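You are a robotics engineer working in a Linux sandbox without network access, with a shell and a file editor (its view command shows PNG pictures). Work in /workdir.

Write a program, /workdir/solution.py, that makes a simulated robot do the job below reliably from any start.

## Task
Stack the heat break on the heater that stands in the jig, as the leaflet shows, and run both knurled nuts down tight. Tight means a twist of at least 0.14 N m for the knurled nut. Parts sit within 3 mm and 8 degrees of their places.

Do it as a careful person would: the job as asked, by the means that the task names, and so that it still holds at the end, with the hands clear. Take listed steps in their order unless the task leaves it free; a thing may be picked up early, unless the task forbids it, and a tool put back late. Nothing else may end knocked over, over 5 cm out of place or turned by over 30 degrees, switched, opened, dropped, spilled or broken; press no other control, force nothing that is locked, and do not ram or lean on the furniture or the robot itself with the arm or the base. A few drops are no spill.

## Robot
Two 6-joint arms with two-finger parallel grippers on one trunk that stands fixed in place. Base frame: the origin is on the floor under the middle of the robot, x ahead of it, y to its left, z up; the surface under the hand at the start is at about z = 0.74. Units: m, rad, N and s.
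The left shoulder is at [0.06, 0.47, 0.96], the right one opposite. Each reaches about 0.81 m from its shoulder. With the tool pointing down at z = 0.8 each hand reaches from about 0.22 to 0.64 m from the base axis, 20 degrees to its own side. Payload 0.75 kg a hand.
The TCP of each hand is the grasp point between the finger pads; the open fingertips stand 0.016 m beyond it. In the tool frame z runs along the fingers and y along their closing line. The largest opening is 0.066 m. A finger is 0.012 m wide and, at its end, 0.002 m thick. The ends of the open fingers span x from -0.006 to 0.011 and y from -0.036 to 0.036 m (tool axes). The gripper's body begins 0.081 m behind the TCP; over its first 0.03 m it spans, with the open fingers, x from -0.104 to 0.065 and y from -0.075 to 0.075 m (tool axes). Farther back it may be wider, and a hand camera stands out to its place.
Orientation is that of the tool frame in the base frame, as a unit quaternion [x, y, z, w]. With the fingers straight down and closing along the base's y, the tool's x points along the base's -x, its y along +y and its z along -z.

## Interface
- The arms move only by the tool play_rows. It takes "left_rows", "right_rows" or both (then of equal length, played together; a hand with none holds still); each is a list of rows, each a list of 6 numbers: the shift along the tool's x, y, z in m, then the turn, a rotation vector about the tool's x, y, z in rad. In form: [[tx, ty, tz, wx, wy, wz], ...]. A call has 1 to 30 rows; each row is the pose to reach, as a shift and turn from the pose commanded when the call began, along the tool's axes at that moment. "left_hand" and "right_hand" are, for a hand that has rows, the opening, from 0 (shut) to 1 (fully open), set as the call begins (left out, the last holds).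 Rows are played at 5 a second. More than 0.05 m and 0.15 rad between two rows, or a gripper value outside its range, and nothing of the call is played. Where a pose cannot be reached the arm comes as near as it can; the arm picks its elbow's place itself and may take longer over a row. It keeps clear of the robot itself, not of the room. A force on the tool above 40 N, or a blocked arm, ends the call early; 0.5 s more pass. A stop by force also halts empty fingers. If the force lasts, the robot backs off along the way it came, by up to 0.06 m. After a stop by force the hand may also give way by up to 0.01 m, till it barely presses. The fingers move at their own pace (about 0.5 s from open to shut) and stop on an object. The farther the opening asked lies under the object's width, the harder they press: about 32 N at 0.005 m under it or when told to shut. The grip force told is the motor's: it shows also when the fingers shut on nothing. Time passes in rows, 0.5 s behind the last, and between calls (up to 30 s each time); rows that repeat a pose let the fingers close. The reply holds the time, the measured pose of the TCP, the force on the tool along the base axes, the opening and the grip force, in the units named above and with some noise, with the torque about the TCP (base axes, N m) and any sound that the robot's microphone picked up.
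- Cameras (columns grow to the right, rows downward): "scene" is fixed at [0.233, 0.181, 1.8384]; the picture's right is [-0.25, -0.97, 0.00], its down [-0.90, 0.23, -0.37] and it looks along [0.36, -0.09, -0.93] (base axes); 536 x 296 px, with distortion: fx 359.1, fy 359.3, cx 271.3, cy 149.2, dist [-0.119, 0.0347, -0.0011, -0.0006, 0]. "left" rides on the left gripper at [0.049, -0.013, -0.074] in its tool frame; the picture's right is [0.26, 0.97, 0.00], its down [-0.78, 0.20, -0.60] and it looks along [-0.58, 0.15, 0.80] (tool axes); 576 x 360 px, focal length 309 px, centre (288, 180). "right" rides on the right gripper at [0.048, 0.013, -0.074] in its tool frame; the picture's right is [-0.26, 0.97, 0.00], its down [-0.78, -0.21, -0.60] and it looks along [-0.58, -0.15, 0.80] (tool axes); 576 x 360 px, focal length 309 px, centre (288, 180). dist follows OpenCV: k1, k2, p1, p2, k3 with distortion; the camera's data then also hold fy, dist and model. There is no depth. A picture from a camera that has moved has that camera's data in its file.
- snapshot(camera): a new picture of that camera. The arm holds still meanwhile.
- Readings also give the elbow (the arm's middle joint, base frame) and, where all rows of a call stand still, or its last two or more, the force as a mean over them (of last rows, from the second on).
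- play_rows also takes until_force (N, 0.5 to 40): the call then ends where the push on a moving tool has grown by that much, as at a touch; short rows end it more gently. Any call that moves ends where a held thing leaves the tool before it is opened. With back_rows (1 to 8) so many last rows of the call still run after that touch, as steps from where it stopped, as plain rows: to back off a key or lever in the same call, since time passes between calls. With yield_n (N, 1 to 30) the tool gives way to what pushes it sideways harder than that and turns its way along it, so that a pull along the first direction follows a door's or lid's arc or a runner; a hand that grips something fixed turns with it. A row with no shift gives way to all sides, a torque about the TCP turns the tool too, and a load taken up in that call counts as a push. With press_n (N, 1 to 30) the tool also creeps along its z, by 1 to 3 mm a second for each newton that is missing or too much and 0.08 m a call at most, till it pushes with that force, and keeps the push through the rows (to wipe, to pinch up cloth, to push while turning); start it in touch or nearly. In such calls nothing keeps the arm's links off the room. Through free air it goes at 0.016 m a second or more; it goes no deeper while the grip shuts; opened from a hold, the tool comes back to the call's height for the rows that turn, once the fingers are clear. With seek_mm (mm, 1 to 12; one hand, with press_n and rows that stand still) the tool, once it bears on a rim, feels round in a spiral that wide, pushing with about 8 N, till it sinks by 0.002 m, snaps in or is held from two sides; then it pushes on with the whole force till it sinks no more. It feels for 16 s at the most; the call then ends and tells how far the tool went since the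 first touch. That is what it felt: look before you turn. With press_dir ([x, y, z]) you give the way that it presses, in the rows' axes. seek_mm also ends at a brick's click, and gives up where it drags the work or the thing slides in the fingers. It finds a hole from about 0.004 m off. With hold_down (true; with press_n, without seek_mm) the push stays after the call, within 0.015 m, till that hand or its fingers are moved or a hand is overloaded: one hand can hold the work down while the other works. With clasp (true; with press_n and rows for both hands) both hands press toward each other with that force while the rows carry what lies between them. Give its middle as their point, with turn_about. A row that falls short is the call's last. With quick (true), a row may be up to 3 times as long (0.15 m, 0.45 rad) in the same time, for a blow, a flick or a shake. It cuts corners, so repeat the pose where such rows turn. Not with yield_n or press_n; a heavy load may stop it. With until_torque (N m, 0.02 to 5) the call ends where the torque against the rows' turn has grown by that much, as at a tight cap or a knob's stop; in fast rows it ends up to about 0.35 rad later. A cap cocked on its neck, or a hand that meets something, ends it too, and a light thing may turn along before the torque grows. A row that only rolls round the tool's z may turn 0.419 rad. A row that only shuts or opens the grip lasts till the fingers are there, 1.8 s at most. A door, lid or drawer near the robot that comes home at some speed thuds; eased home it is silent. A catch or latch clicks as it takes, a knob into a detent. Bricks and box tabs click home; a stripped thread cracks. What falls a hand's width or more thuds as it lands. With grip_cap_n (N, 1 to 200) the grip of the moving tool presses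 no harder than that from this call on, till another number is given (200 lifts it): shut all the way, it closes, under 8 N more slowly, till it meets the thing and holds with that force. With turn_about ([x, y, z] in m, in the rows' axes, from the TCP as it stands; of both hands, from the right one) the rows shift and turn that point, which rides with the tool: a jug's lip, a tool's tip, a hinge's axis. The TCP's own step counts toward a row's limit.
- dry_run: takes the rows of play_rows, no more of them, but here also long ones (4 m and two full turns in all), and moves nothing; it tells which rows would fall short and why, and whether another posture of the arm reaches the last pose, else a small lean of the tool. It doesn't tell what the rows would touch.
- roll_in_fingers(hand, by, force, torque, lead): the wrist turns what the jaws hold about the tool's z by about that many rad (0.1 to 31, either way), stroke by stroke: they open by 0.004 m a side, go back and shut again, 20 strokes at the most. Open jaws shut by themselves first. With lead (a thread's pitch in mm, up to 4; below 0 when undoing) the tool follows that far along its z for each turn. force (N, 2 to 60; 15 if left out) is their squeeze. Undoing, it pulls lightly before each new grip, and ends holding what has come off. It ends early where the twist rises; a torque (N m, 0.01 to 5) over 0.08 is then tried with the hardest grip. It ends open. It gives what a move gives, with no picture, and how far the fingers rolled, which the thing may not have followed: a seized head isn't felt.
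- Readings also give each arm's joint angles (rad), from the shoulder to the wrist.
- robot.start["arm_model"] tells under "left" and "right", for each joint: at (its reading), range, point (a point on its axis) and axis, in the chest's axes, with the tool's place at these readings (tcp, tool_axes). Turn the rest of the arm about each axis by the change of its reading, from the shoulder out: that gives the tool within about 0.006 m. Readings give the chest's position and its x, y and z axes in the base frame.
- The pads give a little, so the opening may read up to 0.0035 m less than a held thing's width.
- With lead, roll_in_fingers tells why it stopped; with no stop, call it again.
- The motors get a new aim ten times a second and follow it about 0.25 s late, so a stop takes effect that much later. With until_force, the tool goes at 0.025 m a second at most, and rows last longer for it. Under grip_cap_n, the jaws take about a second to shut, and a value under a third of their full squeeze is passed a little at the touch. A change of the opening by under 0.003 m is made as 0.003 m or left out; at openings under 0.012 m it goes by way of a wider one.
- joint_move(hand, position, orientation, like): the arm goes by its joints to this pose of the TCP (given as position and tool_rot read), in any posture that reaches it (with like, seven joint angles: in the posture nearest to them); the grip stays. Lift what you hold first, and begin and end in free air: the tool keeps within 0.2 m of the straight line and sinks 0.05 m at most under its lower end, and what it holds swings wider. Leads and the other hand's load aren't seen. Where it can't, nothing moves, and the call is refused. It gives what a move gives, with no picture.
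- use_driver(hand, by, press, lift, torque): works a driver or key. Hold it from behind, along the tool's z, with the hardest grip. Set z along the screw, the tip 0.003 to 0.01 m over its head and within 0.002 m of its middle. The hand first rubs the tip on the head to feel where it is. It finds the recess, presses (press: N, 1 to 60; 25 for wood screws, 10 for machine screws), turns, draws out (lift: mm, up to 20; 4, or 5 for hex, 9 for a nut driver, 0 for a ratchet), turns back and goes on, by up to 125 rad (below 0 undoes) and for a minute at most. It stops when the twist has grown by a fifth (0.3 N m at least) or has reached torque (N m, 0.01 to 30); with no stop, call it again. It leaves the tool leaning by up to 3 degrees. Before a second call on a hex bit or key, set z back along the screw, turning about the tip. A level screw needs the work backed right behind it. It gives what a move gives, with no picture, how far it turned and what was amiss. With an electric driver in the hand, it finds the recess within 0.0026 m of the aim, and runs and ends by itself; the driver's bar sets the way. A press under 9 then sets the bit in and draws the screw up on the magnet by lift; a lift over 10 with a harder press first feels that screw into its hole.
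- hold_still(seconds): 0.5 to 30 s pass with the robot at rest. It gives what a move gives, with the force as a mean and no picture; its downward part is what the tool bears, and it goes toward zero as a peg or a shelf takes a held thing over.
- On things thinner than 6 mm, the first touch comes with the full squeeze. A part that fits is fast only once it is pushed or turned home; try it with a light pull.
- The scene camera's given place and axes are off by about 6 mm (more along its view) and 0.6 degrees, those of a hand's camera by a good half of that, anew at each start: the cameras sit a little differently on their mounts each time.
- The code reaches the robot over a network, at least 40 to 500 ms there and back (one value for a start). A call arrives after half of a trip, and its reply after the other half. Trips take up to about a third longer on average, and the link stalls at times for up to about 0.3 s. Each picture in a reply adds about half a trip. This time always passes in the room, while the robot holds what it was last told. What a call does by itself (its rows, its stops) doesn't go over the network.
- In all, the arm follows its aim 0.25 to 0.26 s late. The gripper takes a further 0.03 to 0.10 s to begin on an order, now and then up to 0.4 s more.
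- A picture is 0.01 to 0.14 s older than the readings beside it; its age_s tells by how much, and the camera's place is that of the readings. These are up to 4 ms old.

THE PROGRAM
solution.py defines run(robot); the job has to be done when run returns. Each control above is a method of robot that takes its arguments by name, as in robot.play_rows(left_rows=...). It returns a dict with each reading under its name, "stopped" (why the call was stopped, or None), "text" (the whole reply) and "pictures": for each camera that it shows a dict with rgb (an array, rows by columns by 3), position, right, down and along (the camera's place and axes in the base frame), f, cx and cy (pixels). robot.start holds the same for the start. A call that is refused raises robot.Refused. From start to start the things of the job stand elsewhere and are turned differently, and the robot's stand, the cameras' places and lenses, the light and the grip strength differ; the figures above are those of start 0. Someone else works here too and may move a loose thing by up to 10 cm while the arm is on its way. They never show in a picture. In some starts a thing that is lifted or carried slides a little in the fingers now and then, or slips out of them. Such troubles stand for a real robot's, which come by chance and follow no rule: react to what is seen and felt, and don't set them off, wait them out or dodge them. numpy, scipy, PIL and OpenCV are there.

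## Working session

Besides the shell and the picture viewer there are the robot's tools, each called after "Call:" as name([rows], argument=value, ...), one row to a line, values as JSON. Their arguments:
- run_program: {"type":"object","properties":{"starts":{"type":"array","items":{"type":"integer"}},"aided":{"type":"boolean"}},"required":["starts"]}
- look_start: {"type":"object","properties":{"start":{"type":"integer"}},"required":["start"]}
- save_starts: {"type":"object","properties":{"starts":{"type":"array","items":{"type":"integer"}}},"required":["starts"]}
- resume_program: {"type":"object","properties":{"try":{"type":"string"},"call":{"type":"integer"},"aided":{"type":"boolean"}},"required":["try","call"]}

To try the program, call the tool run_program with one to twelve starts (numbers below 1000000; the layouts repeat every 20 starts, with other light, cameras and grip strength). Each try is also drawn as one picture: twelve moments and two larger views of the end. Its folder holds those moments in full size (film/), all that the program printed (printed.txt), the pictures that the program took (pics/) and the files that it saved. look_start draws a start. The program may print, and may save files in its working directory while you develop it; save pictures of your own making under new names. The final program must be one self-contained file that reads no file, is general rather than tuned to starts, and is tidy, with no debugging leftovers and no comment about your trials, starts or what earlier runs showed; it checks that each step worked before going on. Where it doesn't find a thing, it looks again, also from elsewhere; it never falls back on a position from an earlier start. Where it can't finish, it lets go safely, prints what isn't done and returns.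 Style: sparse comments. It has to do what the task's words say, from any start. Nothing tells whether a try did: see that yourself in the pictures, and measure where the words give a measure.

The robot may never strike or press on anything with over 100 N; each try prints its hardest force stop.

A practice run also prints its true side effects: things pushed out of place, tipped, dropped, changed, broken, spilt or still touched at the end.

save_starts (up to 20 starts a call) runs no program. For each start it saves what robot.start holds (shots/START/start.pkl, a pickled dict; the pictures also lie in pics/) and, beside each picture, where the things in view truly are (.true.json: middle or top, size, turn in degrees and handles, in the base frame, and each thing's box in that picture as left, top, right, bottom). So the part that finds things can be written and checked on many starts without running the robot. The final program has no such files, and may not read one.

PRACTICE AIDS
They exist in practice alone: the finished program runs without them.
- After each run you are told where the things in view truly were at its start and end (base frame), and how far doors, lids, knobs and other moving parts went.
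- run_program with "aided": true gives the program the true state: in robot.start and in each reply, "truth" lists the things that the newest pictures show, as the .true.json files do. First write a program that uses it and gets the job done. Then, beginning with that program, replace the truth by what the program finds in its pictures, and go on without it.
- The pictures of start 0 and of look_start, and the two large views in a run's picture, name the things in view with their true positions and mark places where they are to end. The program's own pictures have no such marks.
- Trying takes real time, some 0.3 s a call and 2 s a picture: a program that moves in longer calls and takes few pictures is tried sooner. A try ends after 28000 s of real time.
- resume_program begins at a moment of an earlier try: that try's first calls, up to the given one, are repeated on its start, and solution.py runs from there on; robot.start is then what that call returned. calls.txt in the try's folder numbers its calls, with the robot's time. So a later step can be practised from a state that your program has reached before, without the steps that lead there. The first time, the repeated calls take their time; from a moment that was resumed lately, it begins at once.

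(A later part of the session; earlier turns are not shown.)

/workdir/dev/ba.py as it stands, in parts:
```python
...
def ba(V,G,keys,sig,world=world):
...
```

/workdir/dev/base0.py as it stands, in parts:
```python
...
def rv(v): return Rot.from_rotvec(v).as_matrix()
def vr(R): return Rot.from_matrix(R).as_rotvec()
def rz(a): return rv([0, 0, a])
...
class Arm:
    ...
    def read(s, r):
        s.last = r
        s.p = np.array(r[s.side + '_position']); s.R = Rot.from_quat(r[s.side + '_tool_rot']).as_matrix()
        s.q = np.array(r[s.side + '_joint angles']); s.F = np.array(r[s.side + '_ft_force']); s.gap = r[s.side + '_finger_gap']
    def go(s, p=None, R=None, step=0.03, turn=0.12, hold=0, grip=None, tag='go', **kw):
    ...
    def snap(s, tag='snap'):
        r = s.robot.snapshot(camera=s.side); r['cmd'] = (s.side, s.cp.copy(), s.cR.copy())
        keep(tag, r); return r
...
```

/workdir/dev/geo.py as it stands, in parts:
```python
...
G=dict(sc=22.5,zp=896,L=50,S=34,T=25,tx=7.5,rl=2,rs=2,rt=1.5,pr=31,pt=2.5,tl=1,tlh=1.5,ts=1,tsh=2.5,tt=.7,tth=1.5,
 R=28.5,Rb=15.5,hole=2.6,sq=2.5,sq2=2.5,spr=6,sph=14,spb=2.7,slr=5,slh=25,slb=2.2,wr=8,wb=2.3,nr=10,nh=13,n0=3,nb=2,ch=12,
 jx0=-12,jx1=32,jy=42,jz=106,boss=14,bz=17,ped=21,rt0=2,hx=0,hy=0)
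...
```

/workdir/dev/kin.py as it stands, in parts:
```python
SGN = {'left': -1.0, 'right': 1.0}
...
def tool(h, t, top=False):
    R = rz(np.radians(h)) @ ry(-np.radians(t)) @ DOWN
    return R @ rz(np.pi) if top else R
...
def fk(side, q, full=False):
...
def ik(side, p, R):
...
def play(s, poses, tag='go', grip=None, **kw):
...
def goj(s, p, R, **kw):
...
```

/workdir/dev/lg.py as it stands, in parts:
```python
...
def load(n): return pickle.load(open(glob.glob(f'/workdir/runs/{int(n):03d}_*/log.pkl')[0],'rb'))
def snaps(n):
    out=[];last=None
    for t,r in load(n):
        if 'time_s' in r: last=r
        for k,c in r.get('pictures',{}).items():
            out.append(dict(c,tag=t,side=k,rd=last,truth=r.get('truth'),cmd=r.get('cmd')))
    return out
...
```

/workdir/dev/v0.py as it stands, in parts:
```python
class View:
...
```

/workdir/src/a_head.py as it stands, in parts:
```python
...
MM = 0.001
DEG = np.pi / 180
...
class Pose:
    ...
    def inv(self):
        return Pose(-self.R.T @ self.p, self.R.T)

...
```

View /workdir/pics/m.png

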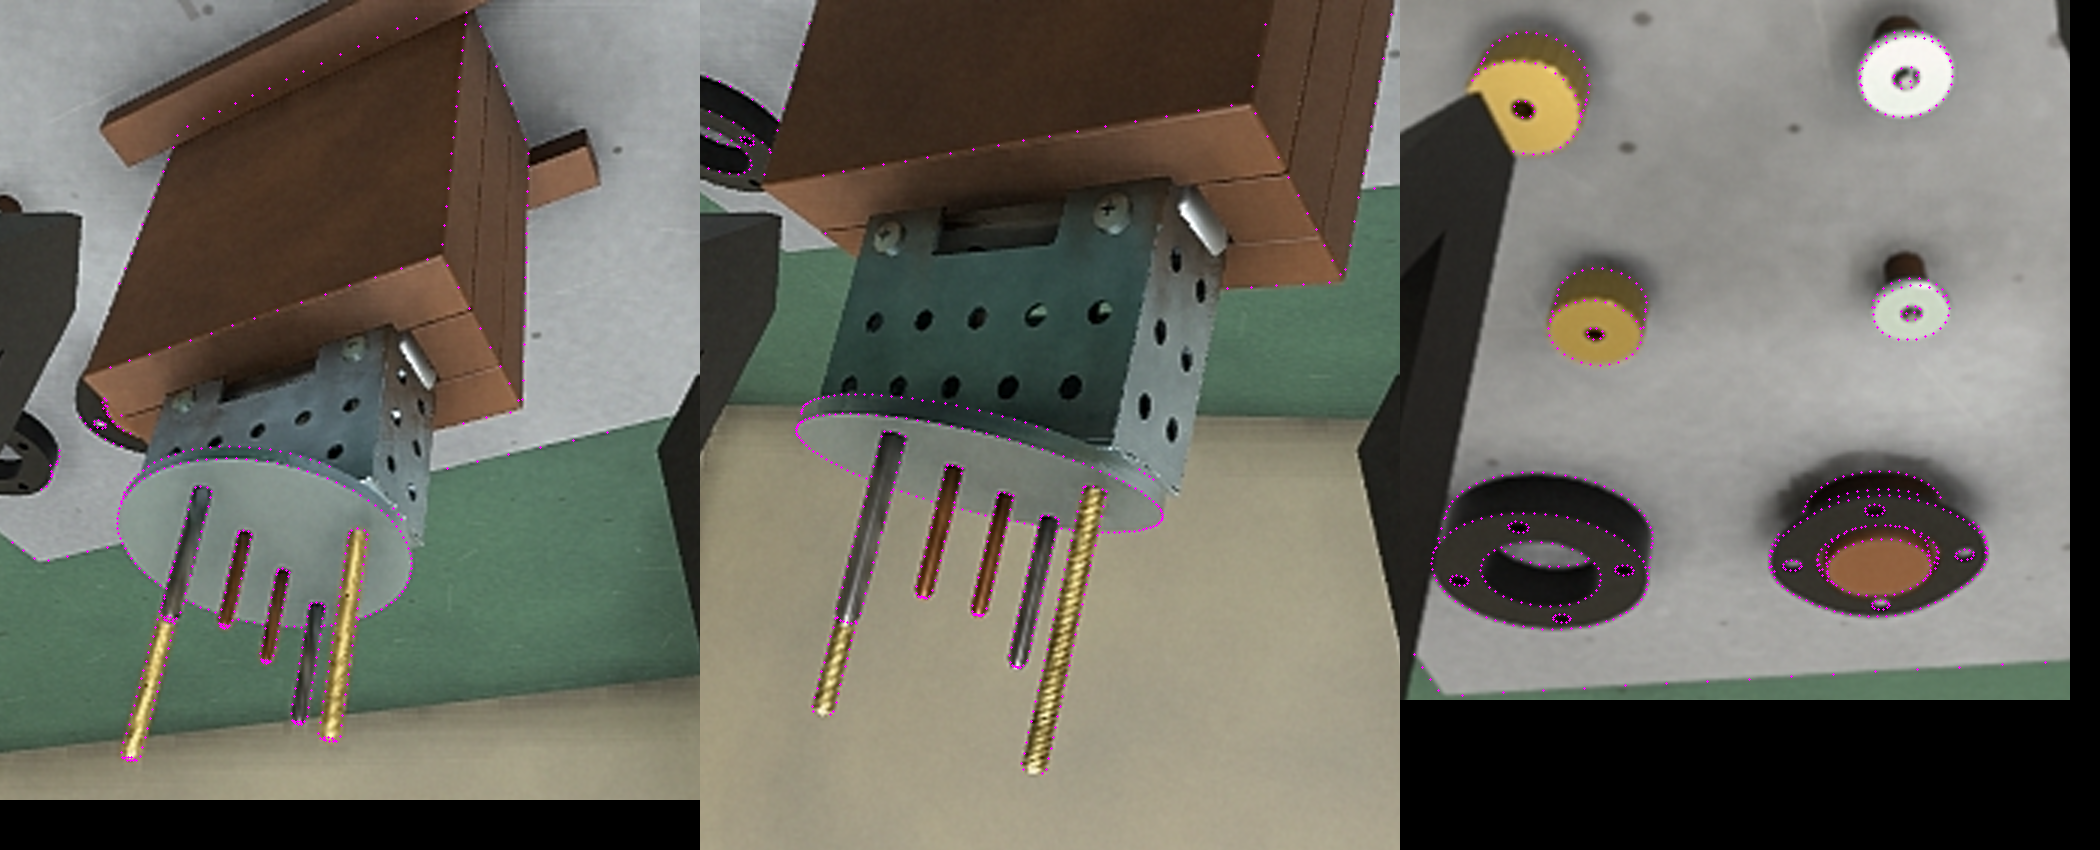

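```bash
cd /workdir
cat > dev/kerr.py <<'E'
exec(open('dev/geo.py').read().split("if __name__")[0])
_P=Pose
exec(open('dev/base0.py').read()); exec(open('dev/kin.py').read())
np.set_printoptions(precision=2)
from scipy.optimize import least_squares
S=snaps(4);P=pickle.load(open('dev/poses4.pkl','rb'))
for side in ('left','right'):
    I=[i for i in P if S[i]['side']==side and i%26 not in (4,5)]
    M=[Pose(S[i]['rd'][side+'_position'],Rot.from_quat(S[i]['rd'][side+'_tool_rot']).as_matrix()).inv()@View(S[i]).told for i in I]
    mount=Pose(np.mean([m.p for m in M],0),Rot.from_matrix([m.R for m in M]).mean().as_matrix())
    print(mount.p*1000,np.std([m.p for m in M],0)*1000)
    Q={};E={}
    for i in I:
        t=View(S[i]).told@mount.inv();Q[i]=ik(side,t.p,t.R);E[i]=Q[i]-ik(side,*S[i]['cmd'][1:])
    def grav(q):
        p,R,A,Pp=fk(side,q,True)
        ms=[(.8,(Pp[1]+Pp[2])/2,1),(.8,(Pp[2]+Pp[4])/2,2),(.9,p-0.11*R[:,2]-0.015*R[:,0],5)]
        return np.array([sum(m*9.81*A[j]@np.cross(c-Pp[j],[0,0,-1]) for m,c,k in ms if k>=j) for j in range(6)])
    Em=np.mean(list(E.values()),0)
    def res(x,use):
        x=x*use;out=[]
        for i in I:
            q=Q[i]+x[:6]+x[12:18]*grav(Q[i])+x[18:24]*np.tanh((E[i]-Em)/.002)+x[24:30]*Q[i]+x[36:42]*np.tanh(grav(Q[i])/.02)
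            c=(Pose()+x[30:36])@Pose(*fk(side,q))@(mount+x[6:12]);d=Pose(*P[i])-c
            out.append(np.r_[d[:3]/MM,d[3:]/DEG*5])
        return np.r_[np.ravel(out),x/.05]
    for name,idx in (('offs',range(12)),('+flex',range(18)),('+back',range(24)),('flex+gain',list(range(18))+list(range(24,30))),('flex+base',list(range(18))+list(range(30,36))),('flex+gsign',list(range(18))+list(range(36,42))),('flex+gsign+back',list(range(24))+list(range(36,42)))):
        use=np.zeros(42);use[list(idx)]=1
        r=least_squares(res,np.zeros(42),args=(use,))
        R=r.fun[:-42].reshape(-1,6)
        print(side,name,np.sqrt((R**2).mean(0)),' | '.join(' '.join('%.0f'%a for a in row) for row in (r.x*1000).reshape(-1,6) if np.abs(row).max()>.1))
    print(np.c_[I,R].round(1)[np.abs(R).max(1)>1])
E
python3 dev/kerr.py
```

```text
[ 48.51 -13.9  -74.21] [0.26 0.15 0.15]
left offs [0.67 0.43 0.57 0.5  0.55 0.26] -3 -6 10 15 -16 17 | -5 -1 -2 -3 -7 -17 | 2092 179 4515 542 1825 656 | 3667 719 3126 610 1541 671 | 1105 434 1397 691 2175 53 | 142 2209 1254 3047 290 1483 | 3236 1416 5131 275 3665 389
left +flex [0.7  0.44 0.41 0.48 0.57 0.24] -3 -11 14 15 -15 17 | -5 -1 -2 -3 -6 -17 | -0 1 -1 1 -1 2 | 3935 736 4139 1069 2113 653 | 1017 413 2293 399 3596 -10 | 585 2229 308 2591 590 1325 | 4254 1589 6171 206 3763 435
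left +back [0.69 0.43 0.4  0.49 0.49 0.28] -3 -10 12 15 -16 17 | -5 -1 -2 -3 -6 -17 | -0 0 -0 -1 -1 1 | -0 -0 0 0 1 -0 | 1015 324 3263 149 3498 4 | 87 2568 431 3276 998 2733 | 4206 1969 5819 -1 4464 703
left flex+gain [0.51 0.35 0.36 0.4  0.58 0.31] -5 12 13 15 -12 17 | -4 -1 -2 -3 -5 -17 | 0 -3 1 -0 -3 1 | -302 1646 -751 1725 -780 475 | 3 16 -5 0 -5 -1 | 645 1829 737 3671 225 4689 | 2555 1609 8244 62 2898 912
left flex+base [0.26 0.23 0.24 0.32 0.31 0.1 ] -2 5 0 14 -11 17 | -4 -1 -2 -2 -8 -17 | 0 0 -1 -2 1 -0 | -233 -245 -491 -25 1957 1427 | 1674 -1568 461 -495 719 -983 | 1 -1 1 -2 -3 2 | -606 89 3700 621 2255 -245
left flex+gsign [0.69 0.45 0.38 0.47 0.56 0.26] -3 -5 8 15 -15 17 | -5 -1 -2 -3 -6 -17 | 0 1 -2 2 2 0 | -0 -1023 1035 -1564 -1936 -2969 | -2352 -950 23 1043 1198 1315 | 2449 -2979 1167 -5 2528 1244 | 0 -5 8 -1 -2 8
left flex+gsign+back [0.69 0.44 0.37 0.48 0.48 0.29] -3 -5 7 15 -15 17 | -5 -1 -2 -3 -6 -17 | 0 0 -1 1 1 0 | -0 -0 0 0 0 -0 | 1 1748 3628 -2072 4498 -4577 | 708 -5378 4308 2817 2353 -584 | 0 -5 7 -1 -1 7
[[13.  -1.   0.7 -0.4  0.1 -0.2  0.3]
 [17.  -1.4  0.4  0.1 -0.6 -0.6 -0.3]
 [20.   1.1 -0.4 -0.   0.4  0.6 -0.3]
 [24.   0.6  0.1 -0.2 -1.   0.1 -0.2]]
[ 49.07  12.92 -73.36] [0.21 0.13 0.3 ]
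right offs [0.65 0.69 0.79 0.58 0.74 0.52] 12 -15 25 -20 -44 17 | 3 4 -5 -1 7 16 | 3072 -58 2300 481 854 2486 | 548 1613 2495 321 1902 2469 | -186 502 485 1849 3906 6848 | 305 630 1570 411 5719 14 | 552 4923 4837 200 1253 -36
right +flex [0.64 0.75 0.5  0.65 0.59 0.4 ] 12 -25 33 -19 -43 17 | 3 4 -5 -1 8 17 | 0 1 -2 9 -2 5 | 749 2061 3420 31 2969 2147 | 261 538 2112 4054 4821 6896 | 751 483 304 835 1164 82 | 2299 5970 6397 364 281 57
right +back [0.63 0.77 0.47 0.59 0.56 0.45] 12 -24 32 -19 -43 17 | 3 4 -5 -1 8 17 | -0 1 -2 8 -2 5 | -0 -0 -0 -1 0 -1 | -157 868 2810 3715 5533 6817 | 943 1173 644 1606 -555 1 | 2370 6620 5159 369 1811 114
right flex+gain [0.43 0.56 0.44 0.64 0.64 0.39] 13 0 48 -19 -41 17 | 3 4 -5 -1 9 17 | -0 -3 -2 6 -3 2 | -386 560 -936 922 2530 -2328 | -2 13 -9 -1 -4 -1 | 46 112 893 742 2172 1587 | 1429 6337 8734 1258 824 2372
right flex+base [0.28 0.27 0.34 0.4  0.37 0.17] 6 -16 4 -19 -37 13 | 3 3 -6 1 5 13 | -0 0 -0 -3 -2 -1 | -576 2529 -270 2584 -814 2159 | 998 -3942 103 1389 524 -1202 | -17 -5 -2 -7 12 -2 | 521 3462 7226 1686 1828 288
right flex+gsign [0.65 0.75 0.48 0.56 0.61 0.37] 12 -13 17 -19 -43 17 | 3 4 -5 -1 8 17 | 0 1 -2 3 -1 0 | -1 -1367 1417 10 -189 -375 | 304 1246 -655 -2176 -1190 94 | -633 -315 7616 767 -1446 817 | 0 -13 17 2 -0 11
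right flex+gsign+back [0.63 0.76 0.45 0.54 0.56 0.41] 12 -12 16 -19 -43 17 | 3 4 -5 -1 8 17 | -0 1 -2 2 -2 0 | 0 -0 -0 -1 0 -1 | -1 -2571 797 -485 -3812 260 | -3512 -3338 -1826 -1226 818 114 | -0 -12 16 1 -0 10
[[34.  -0.2  0.5 -0.5 -0.7 -0.8 -1. ]
 [43.  -1.2 -1.1  0.2  0.9 -1.2  0.2]
 [44.  -0.   0.2  0.6  1.2 -1.3 -0.4]
 [45.   0.   1.   0.5 -0.3  0.3  0.3]
 [47.  -1.1 -1.1 -0.8  0.3 -0.4 -0.5]
 [49.   0.7  1.  -0.3 -1.   0.4  0.1]]
```

```bash
cd /workdir
cat > dev/e4.py <<'E'
def run(robot):
  for side in ('left',):
    A = Arm(robot, side); s = SGN[side]
    def qm():
        q0 = np.delete(A.q, 2); p, R, Ax, P = fk(side, q0, True)
        J = np.r_[np.cross(Ax, p - P).T / 1e-4, Ax.T / 7e-4, np.eye(6) / 5e-4]
        return q0 + np.linalg.lstsq(J, np.r_[(A.p - p) / 1e-4, vr(A.R @ R.T) / 7e-4, np.zeros(6)], rcond=None)[0]
    def sh(t):
        qc = ik(A.side, A.cp, A.cR); q = qm()
        f = lambda v: ' '.join('%5.1f' % x for x in v)
        print('%-6s' % t, 'e', f((q - qc) * 1000), ' moved', f((q - A.qp) * 1000), A.F); A.qp = q
    P = np.array([0.554, -0.008, 1.0])
    A.goj([0.45, -s*0.17, 1.03], tool(s*40, 10)); A.qp = qm(); sh('pre')
    A.read(robot.joint_move(hand=side, position=[0.45, -s*0.17, 1.03], orientation=list(Rot.from_matrix(A.cR).as_quat()))); sh('jm')
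    A.goj(P, tool(s*44, 45)); sh('arrive')
    def step(dq, n=1, t='', hold=0):
        q0 = ik(side, A.cp, A.cR)
        A.play([fk(side, q0 + np.array(dq) * 0.001 * min(1,(i + 1) / n)) for i in range(n+hold)]); sh(t)
    u = np.array([1, -1, 1, 1, -1, 1.])
    for sg in (1, -1):
        step(sg * u * 50, 5, 'big%d' % sg)
        for i in range(5): step(sg * u * 1, 1, '1')
        for i in range(3): step(sg * u * 4, 1, '4')
        for i in range(3): step(sg * u * 4, 4, '4slow')
    step(u * 50, 1, 'fast'); step(-u * 50, 1, 'fast')
    step(u * 50, 15, 'slow'); step(-u * 50, 15, 'slow')
    step(u * 8, 2, 'back8')
    for i in range(3): step([0, 0, 30, 0, -30, 0], 2, 'elbow')
E
cat dev/base0.py dev/kin.py dev/e4.py > solution.py
```

```text
(no output)
```

Call:
run_program(starts=[4])

```text
start 4: the program ran to its end; ended at 51 s after 35 calls; force stops 0; side effects: none; picture: runs/006_start4/film.png
truly, at the start (base frame, m): brown fibre ring middle [0.619, 0.122, 0.763], turned -90.0 degrees; steel backing ring middle [0.619, 0.212, 0.763], turned -90.0 degrees; black fibre ring middle [0.619, -0.138, 0.763], turned -90.0 degrees; thick black collar middle [0.619, -0.228, 0.756], turned -90.0 degrees; ceramic spacer middle [0.529, 0.112, 0.757], turned -90.0 degrees; ceramic spacer middle [0.529, 0.162, 0.757], turned -90.0 degrees; ceramic spacer middle [0.474, 0.112, 0.757], turned -90.0 degrees; ceramic spacer middle [0.474, 0.162, 0.757], turned -90.0 degrees; red terminal sleeve middle [0.529, 0.217, 0.762], turned -90.0 degrees; wide washer middle [0.529, -0.128, 0.763], turned -90.0 degrees; red terminal sleeve middle [0.474, 0.217, 0.762], turned -90.0 degrees; wide washer middle [0.474, -0.128, 0.763], turned -90.0 degrees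; knurled nut middle [0.529, -0.193, 0.756], turned -90.0 degrees; knurled nut middle [0.474, -0.193, 0.756], turned -90.0 degrees; upright heater middle [0.554, -0.008, 0.85], turned -90.0 degrees; heat break kit board middle [0.544, -0.008, 0.798], turned -90.0 degrees
truly, at the end (base frame, m): brown fibre ring middle [0.619, 0.122, 0.763], turned -90.0 degrees; steel backing ring middle [0.619, 0.212, 0.763], turned -90.0 degrees; black fibre ring middle [0.619, -0.138, 0.763], turned -90.0 degrees; thick black collar middle [0.619, -0.228, 0.756], turned -90.0 degrees; ceramic spacer middle [0.529, 0.112, 0.757], turned -90.0 degrees; ceramic spacer middle [0.529, 0.162, 0.757], turned -90.0 degrees; ceramic spacer middle [0.474, 0.112, 0.757], turned -90.0 degrees; ceramic spacer middle [0.474, 0.162, 0.757], turned -90.0 degrees; red terminal sleeve middle [0.529, 0.217, 0.762], turned -90.0 degrees; wide washer middle [0.529, -0.128, 0.763], turned -90.0 degrees; red terminal sleeve middle [0.474, 0.217, 0.762], turned -90.0 degrees; wide washer middle [0.474, -0.128, 0.763], turned -90.0 degrees; knurled nut middle [0.529, -0.193, 0.756], turned -90.0 degrees; knurled nut middle [0.474, -0.193, 0.756], turned -90.0 degrees; upright heater middle [0.554, -0.008, 0.85], turned -90.0 degrees; heat break kit board middle [0.544, -0.008, 0.798], turned -90.0 degrees
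   1.3  -4.4   5.9  -5.5  moved   6.2  -2.1   0.6  -4.0  -0.1   4.7 [ 7.5 -6.5  0.5]
4slow  e  -4.3  40.4   7.6 -10.3   0.6   2.9  moved   5.3  -6.1  10.2  -1.8  -9.3  12.5 [ 3.6 -2.5 -1.5]
4slow  e  -7.2  44.7   3.4   3.2  14.2  -3.5  moved   1.1   0.3  -0.1  17.5   9.5  -2.4 [ 0.2 -0.1 -2. ]
4slow  e  -6.9  42.0   0.9  -0.2  15.3  -7.7  moved   4.4  -6.7   1.5   0.5  -2.8  -0.2 [ 5.7 -6.9  1.3]
big-1  e   2.4   6.8  25.4   2.2  -3.6  -0.6  moved -40.8  14.8 -25.5 -47.5  31.0 -42.9 [-5.6  6.9 -1.5]
1      e   3.2   9.6  22.3  -3.0  -2.4   3.4  moved  -0.1   3.8  -4.1  -6.3   2.2   3.0 [-6.5  6.4 -1.1]
1      e   4.2   9.2  22.1  -1.6  -3.0   4.5  moved  -0.1   0.6  -1.1   0.5   0.4   0.1 [-6.3  6.6 -1.5]
1      e   5.3   7.6  24.2  -0.9  -4.4   2.0  moved   0.1  -0.6   1.1  -0.4  -0.4  -3.5 [-3.6  3.  -0.4]
1      e   6.2   8.2  23.9   0.9  -5.1   1.7  moved  -0.1   1.6  -1.3   0.9   0.4  -1.3 [-5.4  5.3 -1. ]
1      e   6.1   6.6  26.1   3.4  -6.5   0.5  moved  -1.0  -0.6   1.2   1.5  -0.4  -2.2 [-3.4  2.4 -0.4]
4      e   7.8   8.2  21.2  -1.1  -1.4   3.3  moved  -2.3   5.5  -8.9  -8.5   9.1  -1.2 [-7.1  6.4 -2.1]
4      e   8.9   8.5  18.4  -4.1   1.1   6.8  moved  -3.0   4.4  -6.8  -7.0   6.5  -0.5 [-7.2  6.2 -1.8]
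4      e   7.7   9.5  19.3  -0.5   0.5   0.5  moved  -5.2   4.9  -3.1  -0.4   3.4 -10.4 [-7.   6.1 -1.5]
4slow  e   8.6  12.8  12.4  -4.1   5.3  -0.6  moved  -3.0   7.3 -10.8  -7.6   8.8  -5.1 [-6.8  5.4 -1.3]
4slow  e   4.7   9.8  16.4   6.2  -3.9  -1.0  moved  -7.9   1.1  -0.1   6.3  -5.2  -4.3 [ 2.  -2.   1.7]
4slow  e   7.6  13.6  13.2  -3.6   5.9   3.7  moved  -1.1   7.7  -7.1 -13.8  13.8   0.6 [-7.7  6.8 -2.2]
fast   e  -3.8  49.3 -11.6  -1.5  14.4  -7.9  moved  38.6 -14.3  25.2  52.1 -41.5  38.4 [ 6.8 -7.3  0.6]
fast   e   2.6  23.2   1.2   1.7   4.4   7.8  moved -43.6  23.9 -37.2 -46.8  40.0 -34.3 [-6.2  6.9 -2.1]
slow   e  -6.2  42.3   0.8   0.2   7.3  -2.4  moved  41.1 -30.9  49.6  48.5 -47.1  39.7 [ 8.5 -8.3  0.6]
slow   e   3.3  11.3  17.5   8.0   2.1  -3.5  moved -40.4  19.0 -33.3 -42.3  44.7 -51.0 [-6.3  6.6 -1.3]
back8  e  -4.5  20.9   2.7  -0.1  10.9 -10.0  moved   0.2   1.6  -6.7  -0.1   0.8   1.5 [-0.3  0.3  1.1]
elbow  e  -4.5  20.8  -7.0   0.4  14.1  -9.6  moved  -0.0  -0.1  20.3   0.5 -26.8   0.4 [ 2.6 -0.8  1.7]
elbow  e  -4.4  20.5   0.0   0.3  11.3  -9.6  moved   0.1  -0.3  37.0  -0.1 -32.8  -0.1 [ 3.5 -2.7  1.2]
elbow  e  -4.3  19.7   3.6   0.2   9.3  -7.5  moved   0.1  -0.8  33.6  -0.1 -32.0   2.1 [ 2.9 -2.9  2.2]
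```

```bash
cd /workdir && head -15 runs/006_start4/printed.txt
```

```text
pre    e   1.3 -10.7  11.0   6.1  -0.2   1.5  moved   0.0   0.0   0.0   0.0   0.0   0.0 [-3.8  3.1 -0.5]
jm     e   1.3  10.9  10.6   0.9   7.4   1.2  moved  -0.0  21.6  -0.3  -5.3   7.5  -0.3 [-4.1  4.3 -3. ]
arrive e  -5.8   7.7  20.4   4.2  11.4 -11.4  moved 109.6 391.3 -368.7  -6.0 -623.1  35.3 [-6.1  6.7 -1.7]
big1   e  -7.1  43.3  -3.2   0.1  14.3  -7.9  moved  48.8 -14.4  26.4  46.0 -47.1  53.6 [ 8.9 -7.   0.3]
1      e  -8.4  43.5   0.1   1.5   8.8  -7.4  moved  -0.3  -0.8   4.3   2.3  -6.5   1.5 [ 4.4 -5.4 -1.5]
1      e  -5.7  44.3  -0.9  -1.2  10.1  -4.7  moved   3.6  -0.2   0.0  -1.7   0.3   3.7 [ 5.8 -4.4 -0.8]
1      e  -6.8  42.5  -1.0  -3.1  10.9  -3.9  moved  -0.1  -2.8   0.8  -0.9  -0.2   1.8 [ 6.5 -5.2  0.1]
1      e  -5.1  42.5  -1.7  -6.3  13.6  -1.7  moved   2.7  -1.0   0.3  -2.2   1.6   3.2 [ 4.7 -6.5  0.3]
1      e  -6.0  39.1   2.5  -5.1   7.3   1.4  moved   0.1  -4.4   5.2   2.2  -7.2   4.1 [ 7.2 -5.8  0.1]
4      e  -7.4  38.3   7.5   0.3   2.6  -3.1  moved   2.6  -4.8   9.0   9.5  -8.7  -0.4 [ 7.  -7.4  0.3]
4      e  -7.8  40.6   4.8   3.6   2.0  -6.2  moved   3.6  -1.7   1.2   7.2  -4.6   0.9 [ 7.3 -6.9 -0.3]
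4      e  -5.6  42.5   1.3  -4.4   5.9  -5.5  moved   6.2  -2.1   0.6  -4.0  -0.1   4.7 [ 7.5 -6.5  0.5]
4slow  e  -4.3  40.4   7.6 -10.3   0.6   2.9  moved   5.3  -6.1  10.2  -1.8  -9.3  12.5 [ 3.6 -2.5 -1.5]
4slow  e  -7.2  44.7   3.4   3.2  14.2  -3.5  moved   1.1   0.3  -0.1  17.5   9.5  -2.4 [ 0.2 -0.1 -2. ]
4slow  e  -6.9  42.0   0.9  -0.2  15.3  -7.7  moved   4.4  -6.7   1.5   0.5  -2.8  -0.2 [ 5.7 -6.9  1.3]
```

```bash
cd /workdir && cat > dev/e4.py <<'E'
def run(robot):
  for side in ('left',):
    A = Arm(robot, side); s = SGN[side]
    c = robot.start['pictures'][side]
    cam = lambda c: rv(vr(np.array([c['right'], c['down'], c['along']]).T))
    am = robot.start['arm_model'][side]
    R0 = rv(vr(np.array(am['tool_axes']).T)); p0 = np.array(am['tcp']) + [0, 0, .96]
    MR = R0.T @ cam(c); Mp = R0.T @ (c['position'] - p0)
    print(MR, Mp)
    def qm():
        c = A.snap()['pictures'][side]
        R = cam(c) @ MR.T
        return ik(side, c['position'] - R @ Mp, R)
    def sh(t):
        qc = ik(A.side, A.cp, A.cR); q = qm()
        f = lambda v: ' '.join('%5.1f' % x for x in v)
        print('%-6s' % t, 'e', f((q - qc) * 1000), ' moved', f((q - A.qp) * 1000), 'raw', ' '.join('%d' % round(x) for x in (np.delete(A.q, 2) - q) * 1000), file=out); A.qp = q
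    out = open('out.txt', 'w')
    P = np.array([0.554, -0.008, 1.0])
    A.goj([0.45, -s*0.17, 1.03], tool(s*40, 10)); A.qp = qm(); sh('pre')
    A.read(robot.joint_move(hand=side, position=[0.45, -s*0.17, 1.03], orientation=list(Rot.from_matrix(A.cR).as_quat()))); sh('jm')
    A.goj(P, tool(s*44, 45)); sh('arrive')
    def step(dq, n=1, t='', hold=0):
        q0 = ik(side, A.cp, A.cR)
        A.play([fk(side, q0 + np.array(dq) * 0.001 * min(1,(i + 1) / n)) for i in range(n+hold)]); sh(t)
    u = np.array([1, -1, 1, 1, -1, 1.])
    step(u * 50, 5, 'big')
    for i in range(8): step(u * 4, 1, '4')
    for i in range(5): step(u * 4, 1, '4h', 4)
    for i in range(5): step([4, 0, 0, 0, 0, 0], 1, 'q1')
    for i in range(5): step([0, 0, 0, 4, 0, 0], 1, 'q4')
    for i in range(5): step([0, 0, 0, 0, 0, 4], 1, 'q6')
    for i in range(6): A.go(A.cp + [-.0005, .0005, 0]); sh('xy')
    out.close()
E
cat dev/base0.py dev/kin.py dev/e4.py > solution.py
```

```text
(no output)
```

Call:
run_program(starts=[4])

```text
start 4: the program ran to its end; ended at 65 s after 77 calls; force stops 0; side effects: none; picture: runs/007_start4/film.png
truly, at the start (base frame, m): brown fibre ring middle [0.619, 0.122, 0.763], turned -90.0 degrees; steel backing ring middle [0.619, 0.212, 0.763], turned -90.0 degrees; black fibre ring middle [0.619, -0.138, 0.763], turned -90.0 degrees; thick black collar middle [0.619, -0.228, 0.756], turned -90.0 degrees; ceramic spacer middle [0.529, 0.112, 0.757], turned -90.0 degrees; ceramic spacer middle [0.529, 0.162, 0.757], turned -90.0 degrees; ceramic spacer middle [0.474, 0.112, 0.757], turned -90.0 degrees; ceramic spacer middle [0.474, 0.162, 0.757], turned -90.0 degrees; red terminal sleeve middle [0.529, 0.217, 0.762], turned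 -90.0 degrees; wide washer middle [0.529, -0.128, 0.763], turned -90.0 degrees; red terminal sleeve middle [0.474, 0.217, 0.762], turned -90.0 degrees; wide washer middle [0.474, -0.128, 0.763], turned -90.0 degrees; knurled nut middle [0.529, -0.193, 0.756], turned -90.0 degrees; knurled nut middle [0.474, -0.193, 0.756], turned -90.0 degrees; upright heater middle [0.554, -0.008, 0.85], turned -90.0 degrees; heat break kit board middle [0.544, -0.008, 0.798], turned -90.0 degrees
truly, at the end (base frame, m): brown fibre ring middle [0.619, 0.122, 0.763], turned -90.0 degrees; steel backing ring middle [0.619, 0.212, 0.763], turned -90.0 degrees; black fibre ring middle [0.619, -0.138, 0.763], turned -90.0 degrees; thick black collar middle [0.619, -0.228, 0.756], turned -90.0 degrees; ceramic spacer middle [0.474, 0.112, 0.757], turned -90.0 degrees; ceramic spacer middle [0.474, 0.162, 0.757], turned -90.0 degrees; wide washer middle [0.529, -0.128, 0.763], turned -90.0 degrees; red terminal sleeve middle [0.474, 0.217, 0.762], turned -90.0 degrees; wide washer middle [0.474, -0.128, 0.763], turned -90.0 degrees; knurled nut middle [0.529, -0.193, 0.756], turned -90.0 degrees; knurled nut middle [0.474, -0.193, 0.756], turned -90.0 degrees; upright heater middle [0.554, -0.008, 0.85], turned -90.0 degrees; heat break kit board middle [0.544, -0.008, 0.798], turned -90.0 degrees
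[[ 0.256  -0.776  -0.5764]
 [ 0.9667  0.2054  0.1528]
 [-0.0002 -0.5963  0.8027]] [ 0.0487 -0.0135 -0.0742]
```

```bash
cd /workdir && cat runs/007_start4/out.txt
```

```text
pre    e   0.3  -8.1   8.3   6.7   2.5  -1.1  moved   0.0   0.0   0.0   0.0   0.0   0.0 raw 0 0 1 -1 0 -2
jm     e   0.4   8.1   7.6   2.8   2.1  -0.9  moved   0.0  16.1  -0.7  -3.8  -0.3   0.2 raw 0 -2 1 -1 0 -2
arrive e  -4.3   9.2  17.5   1.5  10.6  -8.5  moved 112.1 395.7 -368.7 -10.6 -618.7  40.4 raw -1 -1 2 0 -1 0
big    e  -4.8  43.5  -3.8  -4.6  11.5   1.0  moved  49.5 -15.8  28.7  43.9 -49.1  59.5 raw -1 0 1 0 3 -2
4      e  -5.9  43.9  -2.1  -0.5   8.5  -2.3  moved   3.0  -3.6   5.7   8.1  -7.0   0.7 raw 0 -1 3 0 -1 -2
4      e  -5.6  39.0   4.4  -0.3   5.8  -2.6  moved   4.3  -8.9  10.6   4.1  -6.8   3.8 raw 0 1 -1 3 1 -5
4      e  -5.2  37.5   8.2   4.4   2.5  -2.9  moved   4.3  -5.5   7.7   8.7  -7.2   3.7 raw 0 -1 -1 -2 1 -2
4      e  -2.8  41.0   1.6  -8.0   8.3   5.8  moved   6.4  -0.5  -2.5  -8.3   1.8  12.6 raw 1 -2 4 1 -3 -2
4      e  -6.0  40.7   3.1  -2.1   6.6   2.2  moved   0.8  -4.3   5.4   9.9  -5.7   0.5 raw 0 0 0 -1 2 -1
4      e  -6.5  41.5   4.2   1.3   4.7  -1.3  moved   3.4  -3.1   5.1   7.3  -5.9   0.4 raw -1 0 2 -1 1 -1
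4      e  -6.4  43.8   1.4   2.9   4.9  -4.5  moved   4.2  -1.8   1.2   5.6  -3.8   0.8 raw -1 0 1 0 1 -2
4      e  -4.9  39.7   6.3  -2.6   1.5   0.3  moved   5.4  -8.1   8.9  -1.5  -7.4   8.8 raw 0 3 -6 1 6 -4
4h     e  -4.4  37.6   9.5  -0.4  -1.3   1.9  moved   4.5  -6.1   7.2   6.2  -6.8   5.6 raw -1 0 2 0 -1 -1
4h     e  -2.6  39.1   5.0  -4.7   3.4  -2.0  moved   5.8  -2.5  -0.5  -0.3   0.7   0.1 raw 0 0 2 0 -2 -1
4h     e  -4.9  42.5   2.5  -4.8   6.5   1.0  moved   1.7  -0.6   1.5   3.9  -0.9   7.0 raw 1 0 1 -1 1 -1
4h     e  -4.9  40.8   2.3  -3.8   6.7  -0.8  moved   4.0  -5.8   3.8   5.0  -3.8   2.2 raw 0 0 1 0 0 -1
4h     e  -5.3  39.0   8.0  -0.7   1.2  -5.7  moved   3.7  -5.8   9.7   7.1  -9.5  -0.9 raw 0 1 -1 -1 0 0
q1     e  -3.5  40.4   6.0  -4.9   1.4  -1.1  moved   5.8   1.4  -1.9  -4.1   0.3   4.6 raw -1 -1 3 0 -2 -2
q1     e  -3.0  39.8   7.3 -11.7   0.6   6.0  moved   4.5  -0.6   1.3  -6.8  -0.9   7.1 raw 0 0 2 0 -1 -2
q1     e  -3.9  39.6   7.8  -1.8   6.6   6.7  moved   3.1  -0.2   0.4   9.8   6.0   0.7 raw 1 0 2 -5 4 0
q1     e  -4.0  39.3   8.5  -5.5   6.1   7.1  moved   3.9  -0.2   0.7  -3.7  -0.5   0.4 raw 0 0 1 1 1 -1
q1     e  -3.8  39.4   3.5  -6.6   6.9   9.0  moved   4.1   0.1  -5.0  -1.1   0.9   2.0 raw 0 0 1 0 9 -1
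q4     e  -2.7  39.8   2.2 -10.4   4.7  10.0  moved   1.2   0.4  -1.3   0.2  -2.2   1.0 raw -1 0 2 0 -1 -2
q4     e  -2.7  39.8   2.1  -6.8  15.5   9.7  moved  -0.0   0.0  -0.1   7.6  10.7  -0.3 raw -1 0 2 1 -2 -1
q4     e  -2.7  39.7   2.8  -1.2  13.0   6.7  moved  -0.1  -0.1   0.7   9.6  -2.5  -3.0 raw 0 0 2 0 1 -2
q4     e  -2.8  39.7   2.8  -5.1  13.0   6.6  moved  -0.0  -0.0   0.0   0.1  -0.0  -0.1 raw 0 0 2 0 0 -2
q4     e  -2.5  38.6   4.6   1.9  10.2   1.9  moved   0.2  -1.0   1.8  10.9  -2.8  -4.7 raw -1 1 0 -3 0 -1
q6     e  -2.7  40.2   1.8  -3.7  11.9   1.4  moved  -0.1   1.5  -2.8  -5.6   1.7   3.6 raw -1 0 3 0 -1 -3
q6     e  -2.3  39.6   3.2  -3.2   6.3  -2.2  moved   0.3  -0.5   1.3   0.5  -5.6   0.3 raw -1 0 1 1 0 -2
q6     e  -2.4  39.5   3.2  -2.0   5.6  -6.3  moved  -0.1  -0.1   0.0   1.1  -0.7  -0.1 raw -1 0 1 0 0 -1
q6     e  -2.4  39.8   2.2  -4.1   6.3   5.2  moved   0.0   0.3  -1.0  -2.1   0.7  15.5 raw -1 0 2 0 -1 -3
q6     e  -2.4  39.8   2.2  -4.1   6.3   1.2  moved   0.0   0.0   0.0   0.0   0.0   0.0 raw -1 0 2 0 -1 -3
xy     e  -2.6  42.8  -1.8  -5.0   6.2   2.5  moved  -0.0  -0.4   1.9  -0.7  -2.7   1.0 raw -1 -2 2 1 0 -2
xy     e  -3.5  39.6   1.7  -4.5   5.9   1.8  moved  -0.7  -6.6   9.4   0.6  -2.8  -0.9 raw 0 0 1 0 -1 -1
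xy     e  -2.9  40.4   4.8  -5.1   1.4   2.6  moved   0.7  -2.6   9.0  -0.4  -7.0   0.5 raw -1 1 -1 1 1 -2
xy     e  -3.0  38.0   8.2  -6.0   0.1   3.6  moved   0.1  -5.7   9.2  -0.6  -3.9   0.7 raw -1 -1 1 1 0 -2
xy     e  -3.1  41.3   2.4  -6.2   2.5   3.8  moved   0.0  -0.0   0.1  -0.0  -0.1  -0.0 raw -1 -1 3 1 0 -2
xy     e  -3.3  41.5   0.9  -6.3   3.8   4.0  moved   0.0  -3.1   4.2   0.0  -1.1  -0.0 raw -1 -1 1 1 1 -2
```

```bash
cd /workdir && python3 - <<'E'
s=open('dev/e4.py').read()
s=s.split("    u = np.array")[0].replace("    A.read(robot.joint_move","    if 0: A.read(robot.joint_move")
s+='''    u = np.array([1, -1, 1, 1, -1, 1.])
    step(u * 50, 5, 'big')
    for i in range(3): sh('.')
    for i in range(5):
        step(u * 4, 1, '4')
        for i in range(2): sh('.')
    for i in range(5):
        step([4, 0, 0, 0, 0, 0], 1, 'q1')
        sh('.')
    out.close()
'''
open('dev/e5.py','w').write(s)
E
cat dev/base0.py dev/kin.py dev/e5.py > solution.py
```

```text
(no output)
```

Call:
run_program(starts=[4])

```text
start 4: the program ran to its end; ended at 32 s after 45 calls; force stops 0; side effects: none; picture: runs/008_start4/film.png
truly, at the start (base frame, m): brown fibre ring middle [0.619, 0.122, 0.763], turned -90.0 degrees; steel backing ring middle [0.619, 0.212, 0.763], turned -90.0 degrees; black fibre ring middle [0.619, -0.138, 0.763], turned -90.0 degrees; thick black collar middle [0.619, -0.228, 0.756], turned -90.0 degrees; ceramic spacer middle [0.529, 0.112, 0.757], turned -90.0 degrees; ceramic spacer middle [0.529, 0.162, 0.757], turned -90.0 degrees; ceramic spacer middle [0.474, 0.112, 0.757], turned -90.0 degrees; ceramic spacer middle [0.474, 0.162, 0.757], turned -90.0 degrees; red terminal sleeve middle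 [0.529, 0.217, 0.762], turned -90.0 degrees; wide washer middle [0.529, -0.128, 0.763], turned -90.0 degrees; red terminal sleeve middle [0.474, 0.217, 0.762], turned -90.0 degrees; wide washer middle [0.474, -0.128, 0.763], turned -90.0 degrees; knurled nut middle [0.529, -0.193, 0.756], turned -90.0 degrees; knurled nut middle [0.474, -0.193, 0.756], turned -90.0 degrees; upright heater middle [0.554, -0.008, 0.85], turned -90.0 degrees; heat break kit board middle [0.544, -0.008, 0.798], turned -90.0 degrees
truly, at the end (base frame, m): brown fibre ring middle [0.619, 0.122, 0.763], turned -90.0 degrees; steel backing ring middle [0.619, 0.212, 0.763], turned -90.0 degrees; black fibre ring middle [0.619, -0.138, 0.763], turned -90.0 degrees; thick black collar middle [0.619, -0.228, 0.756], turned -90.0 degrees; ceramic spacer middle [0.474, 0.112, 0.757], turned -90.0 degrees; ceramic spacer middle [0.474, 0.162, 0.757], turned -90.0 degrees; wide washer middle [0.529, -0.128, 0.763], turned -90.0 degrees; red terminal sleeve middle [0.474, 0.217, 0.762], turned -90.0 degrees; wide washer middle [0.474, -0.128, 0.763], turned -90.0 degrees; knurled nut middle [0.529, -0.193, 0.756], turned -90.0 degrees; knurled nut middle [0.474, -0.193, 0.756], turned -90.0 degrees; upright heater middle [0.554, -0.008, 0.85], turned -90.0 degrees; heat break kit board middle [0.544, -0.008, 0.798], turned -90.0 degrees
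[[ 0.256  -0.776  -0.5764]
 [ 0.9667  0.2054  0.1528]
 [-0.0002 -0.5963  0.8027]] [ 0.0487 -0.0135 -0.0742]
```

```bash
cd /workdir && cat runs/008_start4/out.txt
```

```text
pre    e   1.1  -9.9  12.4   6.3   3.1   5.3  moved   0.0   0.0   0.0   0.0   0.0   0.0 raw -1 0 0 0 0 -1
arrive e  -4.6  -0.8  -2.5   8.1  16.0  -6.2  moved 110.9 403.7 -393.4  -7.4 -614.3  36.5 raw -1 0 1 0 1 -1
big    e  -4.2  27.8 -14.2  -5.2  10.6   0.4  moved  50.4 -21.4  38.3  36.7 -55.4  56.6 raw 0 -1 3 0 0 -1
.      e  -4.2  27.8 -14.2  -5.2  10.6   0.4  moved   0.0   0.0   0.0   0.0   0.0   0.0 raw 0 -1 3 0 0 -1
.      e  -4.2  27.8 -14.2  -5.2  10.6   0.4  moved   0.0   0.0   0.0   0.0   0.0   0.0 raw 0 -1 3 0 0 -1
.      e  -4.2  27.8 -14.2  -5.2  10.6   0.4  moved   0.0   0.0   0.0   0.0   0.0   0.0 raw 0 -1 3 0 0 -1
4      e  -7.2  32.5 -19.6   4.6  21.6  -3.1  moved   1.0   0.7  -1.4  13.8   7.0   0.5 raw -1 -2 4 1 -2 -2
.      e  -7.2  32.5 -19.6   4.6  21.6  -3.1  moved   0.0   0.0   0.0   0.0   0.0   0.0 raw -1 -2 4 1 -2 -2
.      e  -7.2  32.5 -19.6   4.6  21.6  -3.1  moved   0.0   0.0   0.0   0.0   0.0   0.0 raw -1 -2 4 1 -2 -2
4      e  -4.6  28.5 -14.4   2.9  12.4  -7.5  moved   6.6  -8.0   9.2   2.3 -13.2  -0.4 raw -1 -1 2 -1 -1 -1
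.      e  -4.6  28.6 -14.4   2.7  12.4  -7.5  moved   0.0   0.0  -0.0  -0.2   0.0   0.0 raw -1 -1 2 0 -1 -1
.      e  -4.6  28.6 -14.4   2.7  12.4  -7.5  moved   0.0   0.0   0.0   0.0   0.0   0.0 raw -1 -1 2 0 -1 -1
4      e  -3.6  27.6 -10.9  -1.5   9.6  -0.7  moved   4.9  -4.9   7.5  -0.3  -6.8  10.7 raw -1 -2 1 0 -1 -2
.      e  -3.6  27.6 -10.9  -1.5   9.6  -0.7  moved   0.0   0.0   0.0   0.0   0.0   0.0 raw -1 -2 1 0 -1 -2
.      e  -3.6  27.6 -10.9  -1.5   9.6  -0.7  moved   0.0   0.0   0.0   0.0   0.0   0.0 raw -1 -2 1 0 -1 -2
4      e  -4.5  24.3  -7.1   3.2   7.4   1.3  moved   3.1  -7.4   7.8   8.8  -6.2   6.1 raw 0 1 -1 -2 2 -1
.      e  -4.6  24.3  -7.2   3.3   7.5   1.3  moved  -0.0   0.0  -0.1   0.1   0.1  -0.1 raw 0 0 -1 -2 2 -1
.      e  -4.6  24.3  -7.2   3.3   7.5   1.3  moved   0.0   0.0   0.0   0.0   0.0   0.0 raw 0 0 -1 -2 2 -1
4      e  -4.7  28.2 -11.1  -0.3  15.0  -2.3  moved   3.8  -0.0   0.1   0.4   3.5   0.5 raw 0 -1 0 0 1 -2
.      e  -4.7  28.2 -11.1  -0.3  15.0  -2.3  moved   0.0   0.0   0.0   0.0   0.0   0.0 raw 0 -1 0 0 1 -2
.      e  -4.7  28.2 -11.1  -0.3  15.0  -2.3  moved   0.0   0.0   0.0   0.0   0.0   0.0 raw 0 -1 0 0 1 -2
q1     e  -4.3  28.5 -13.2  -3.0  16.8   1.8  moved   4.5   0.2  -2.1  -2.8   1.9   4.1 raw -1 -2 3 0 -1 -2
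.      e  -4.3  28.5 -13.2  -3.0  16.8   1.8  moved   0.0   0.0   0.0   0.0   0.0   0.0 raw -1 -2 3 0 -1 -2
q1     e  -5.7  29.1 -13.5   2.1  11.0   5.0  moved   2.6   0.6  -0.3   5.1  -5.9   3.2 raw -1 -2 3 2 1 -2
.      e  -5.8  29.4 -14.1   2.2  11.2   4.8  moved  -0.1   0.3  -0.6   0.1   0.3  -0.2 raw 0 -3 4 2 0 -2
q1     e  -3.7  28.2 -11.6  -0.8  11.0   5.2  moved   6.0  -1.3   2.5  -2.9  -0.2   0.4 raw -1 -1 1 -2 -1 -2
.      e  -3.7  28.2 -11.6  -0.8  11.0   5.2  moved   0.0   0.0   0.0   0.0   0.0   0.0 raw -1 -1 1 -2 -1 -2
q1     e  -3.0  28.0 -12.1  -0.3  12.4   6.6  moved   4.8  -0.1  -0.5   0.5   1.5   1.4 raw 0 -1 2 -2 -1 -1
.      e  -3.0  28.0 -12.1  -0.3  12.4   6.6  moved  -0.0  -0.0   0.1   0.0  -0.1   0.0 raw 0 -1 1 -2 -1 -1
q1     e  -2.7  25.8  -8.5  -1.2  11.0   6.8  moved   4.3  -2.2   3.6  -0.9  -1.4   0.2 raw -1 1 -2 -3 1 0
.      e  -2.7  26.0  -8.5   0.8  11.6   6.0  moved   0.0   0.2  -0.1   2.0   0.6  -0.8 raw -2 1 -2 -5 0 1
```

```bash
cd /workdir && cat > dev/e6.py <<'E'
def run(robot):
    side='left'
    A = Arm(robot, side); s = SGN[side]
    P = np.array([0.50, 0.05, 1.02])
    A.goj([0.45, -s*0.17, 1.03], tool(s*40, 10))
    out = open('out.txt', 'w')
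    rad = np.array([1, -1, 0]) / 2**.5; lat = np.array([1, 1, 0]) / 2**.5
    B = np.array([rad, lat, [0, 0, 1]])
    for size, n, turn in ((0.1, 1, 0), (0.25, 1, 0), (0.5, 1, 0), (1, 1, 0), (2, 1, 0), (4, 1, 0), (1, 5, 0), (0.25, 1, 0.0005), (0.25, 1, 0.003), (1, 1, 0.003), (1, 1, 0.01)):
        d = (-rad + lat) / 2**.5
        A.goj(P - d * 0.03, tool(s*44, 45)); A.go(P, step=0.005)
        E = []
        for i in range(16):
            A.go(A.cp + d * size * .001, rz(turn) @ A.cR if turn else None, step=size * .001 / n * 1.001)
            E.append(np.r_[B @ (A.p - A.cp), B @ vr(A.R @ A.cR.T)] * 1000)
        E = np.array(E)
        print(size, n, turn, (np.diff(E, axis=0).std(0) / 2**.5).round(2), 'rad', E[:10, 0].round(1), 'lat', E[:10, 1].round(1), file=out)
    out.close()
E
cat dev/base0.py dev/kin.py dev/e6.py > solution.py
```

```text
(no output)
```

Call:
run_program(starts=[4])

```text
start 4: the program ran to its end; ended at 235 s after 199 calls; force stops 0; side effects: none; picture: runs/009_start4/film.png
truly, at the start (base frame, m): brown fibre ring middle [0.619, 0.122, 0.763], turned -90.0 degrees; steel backing ring middle [0.619, 0.212, 0.763], turned -90.0 degrees; black fibre ring middle [0.619, -0.138, 0.763], turned -90.0 degrees; thick black collar middle [0.619, -0.228, 0.756], turned -90.0 degrees; ceramic spacer middle [0.529, 0.112, 0.757], turned -90.0 degrees; ceramic spacer middle [0.529, 0.162, 0.757], turned -90.0 degrees; ceramic spacer middle [0.474, 0.112, 0.757], turned -90.0 degrees; ceramic spacer middle [0.474, 0.162, 0.757], turned -90.0 degrees; red terminal sleeve middle [0.529, 0.217, 0.762], turned -90.0 degrees; wide washer middle [0.529, -0.128, 0.763], turned -90.0 degrees; red terminal sleeve middle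 [0.474, 0.217, 0.762], turned -90.0 degrees; wide washer middle [0.474, -0.128, 0.763], turned -90.0 degrees; knurled nut middle [0.529, -0.193, 0.756], turned -90.0 degrees; knurled nut middle [0.474, -0.193, 0.756], turned -90.0 degrees; upright heater middle [0.554, -0.008, 0.85], turned -90.0 degrees; heat break kit board middle [0.544, -0.008, 0.798], turned -90.0 degrees
truly, at the end (base frame, m): brown fibre ring middle [0.619, 0.122, 0.763], turned -90.0 degrees; steel backing ring middle [0.619, 0.212, 0.763], turned -90.0 degrees; black fibre ring middle [0.619, -0.138, 0.763], turned -90.0 degrees; thick black collar middle [0.619, -0.228, 0.756], turned -90.0 degrees; ceramic spacer middle [0.529, 0.112, 0.757], turned -90.0 degrees; ceramic spacer middle [0.529, 0.162, 0.757], turned -90.0 degrees; ceramic spacer middle [0.474, 0.112, 0.757], turned -90.0 degrees; ceramic spacer middle [0.474, 0.162, 0.757], turned -90.0 degrees; red terminal sleeve middle [0.529, 0.217, 0.762], turned -90.0 degrees; wide washer middle [0.529, -0.128, 0.763], turned -90.0 degrees; red terminal sleeve middle [0.474, 0.217, 0.762], turned -90.0 degrees; wide washer middle [0.474, -0.128, 0.763], turned -90.0 degrees; knurled nut middle [0.529, -0.193, 0.756], turned -90.0 degrees; knurled nut middle [0.474, -0.193, 0.756], turned -90.0 degrees; upright heater middle [0.554, -0.008, 0.85], turned -90.0 degrees; heat break kit board middle [0.544, -0.008, 0.798], turned -90.0 degrees
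```

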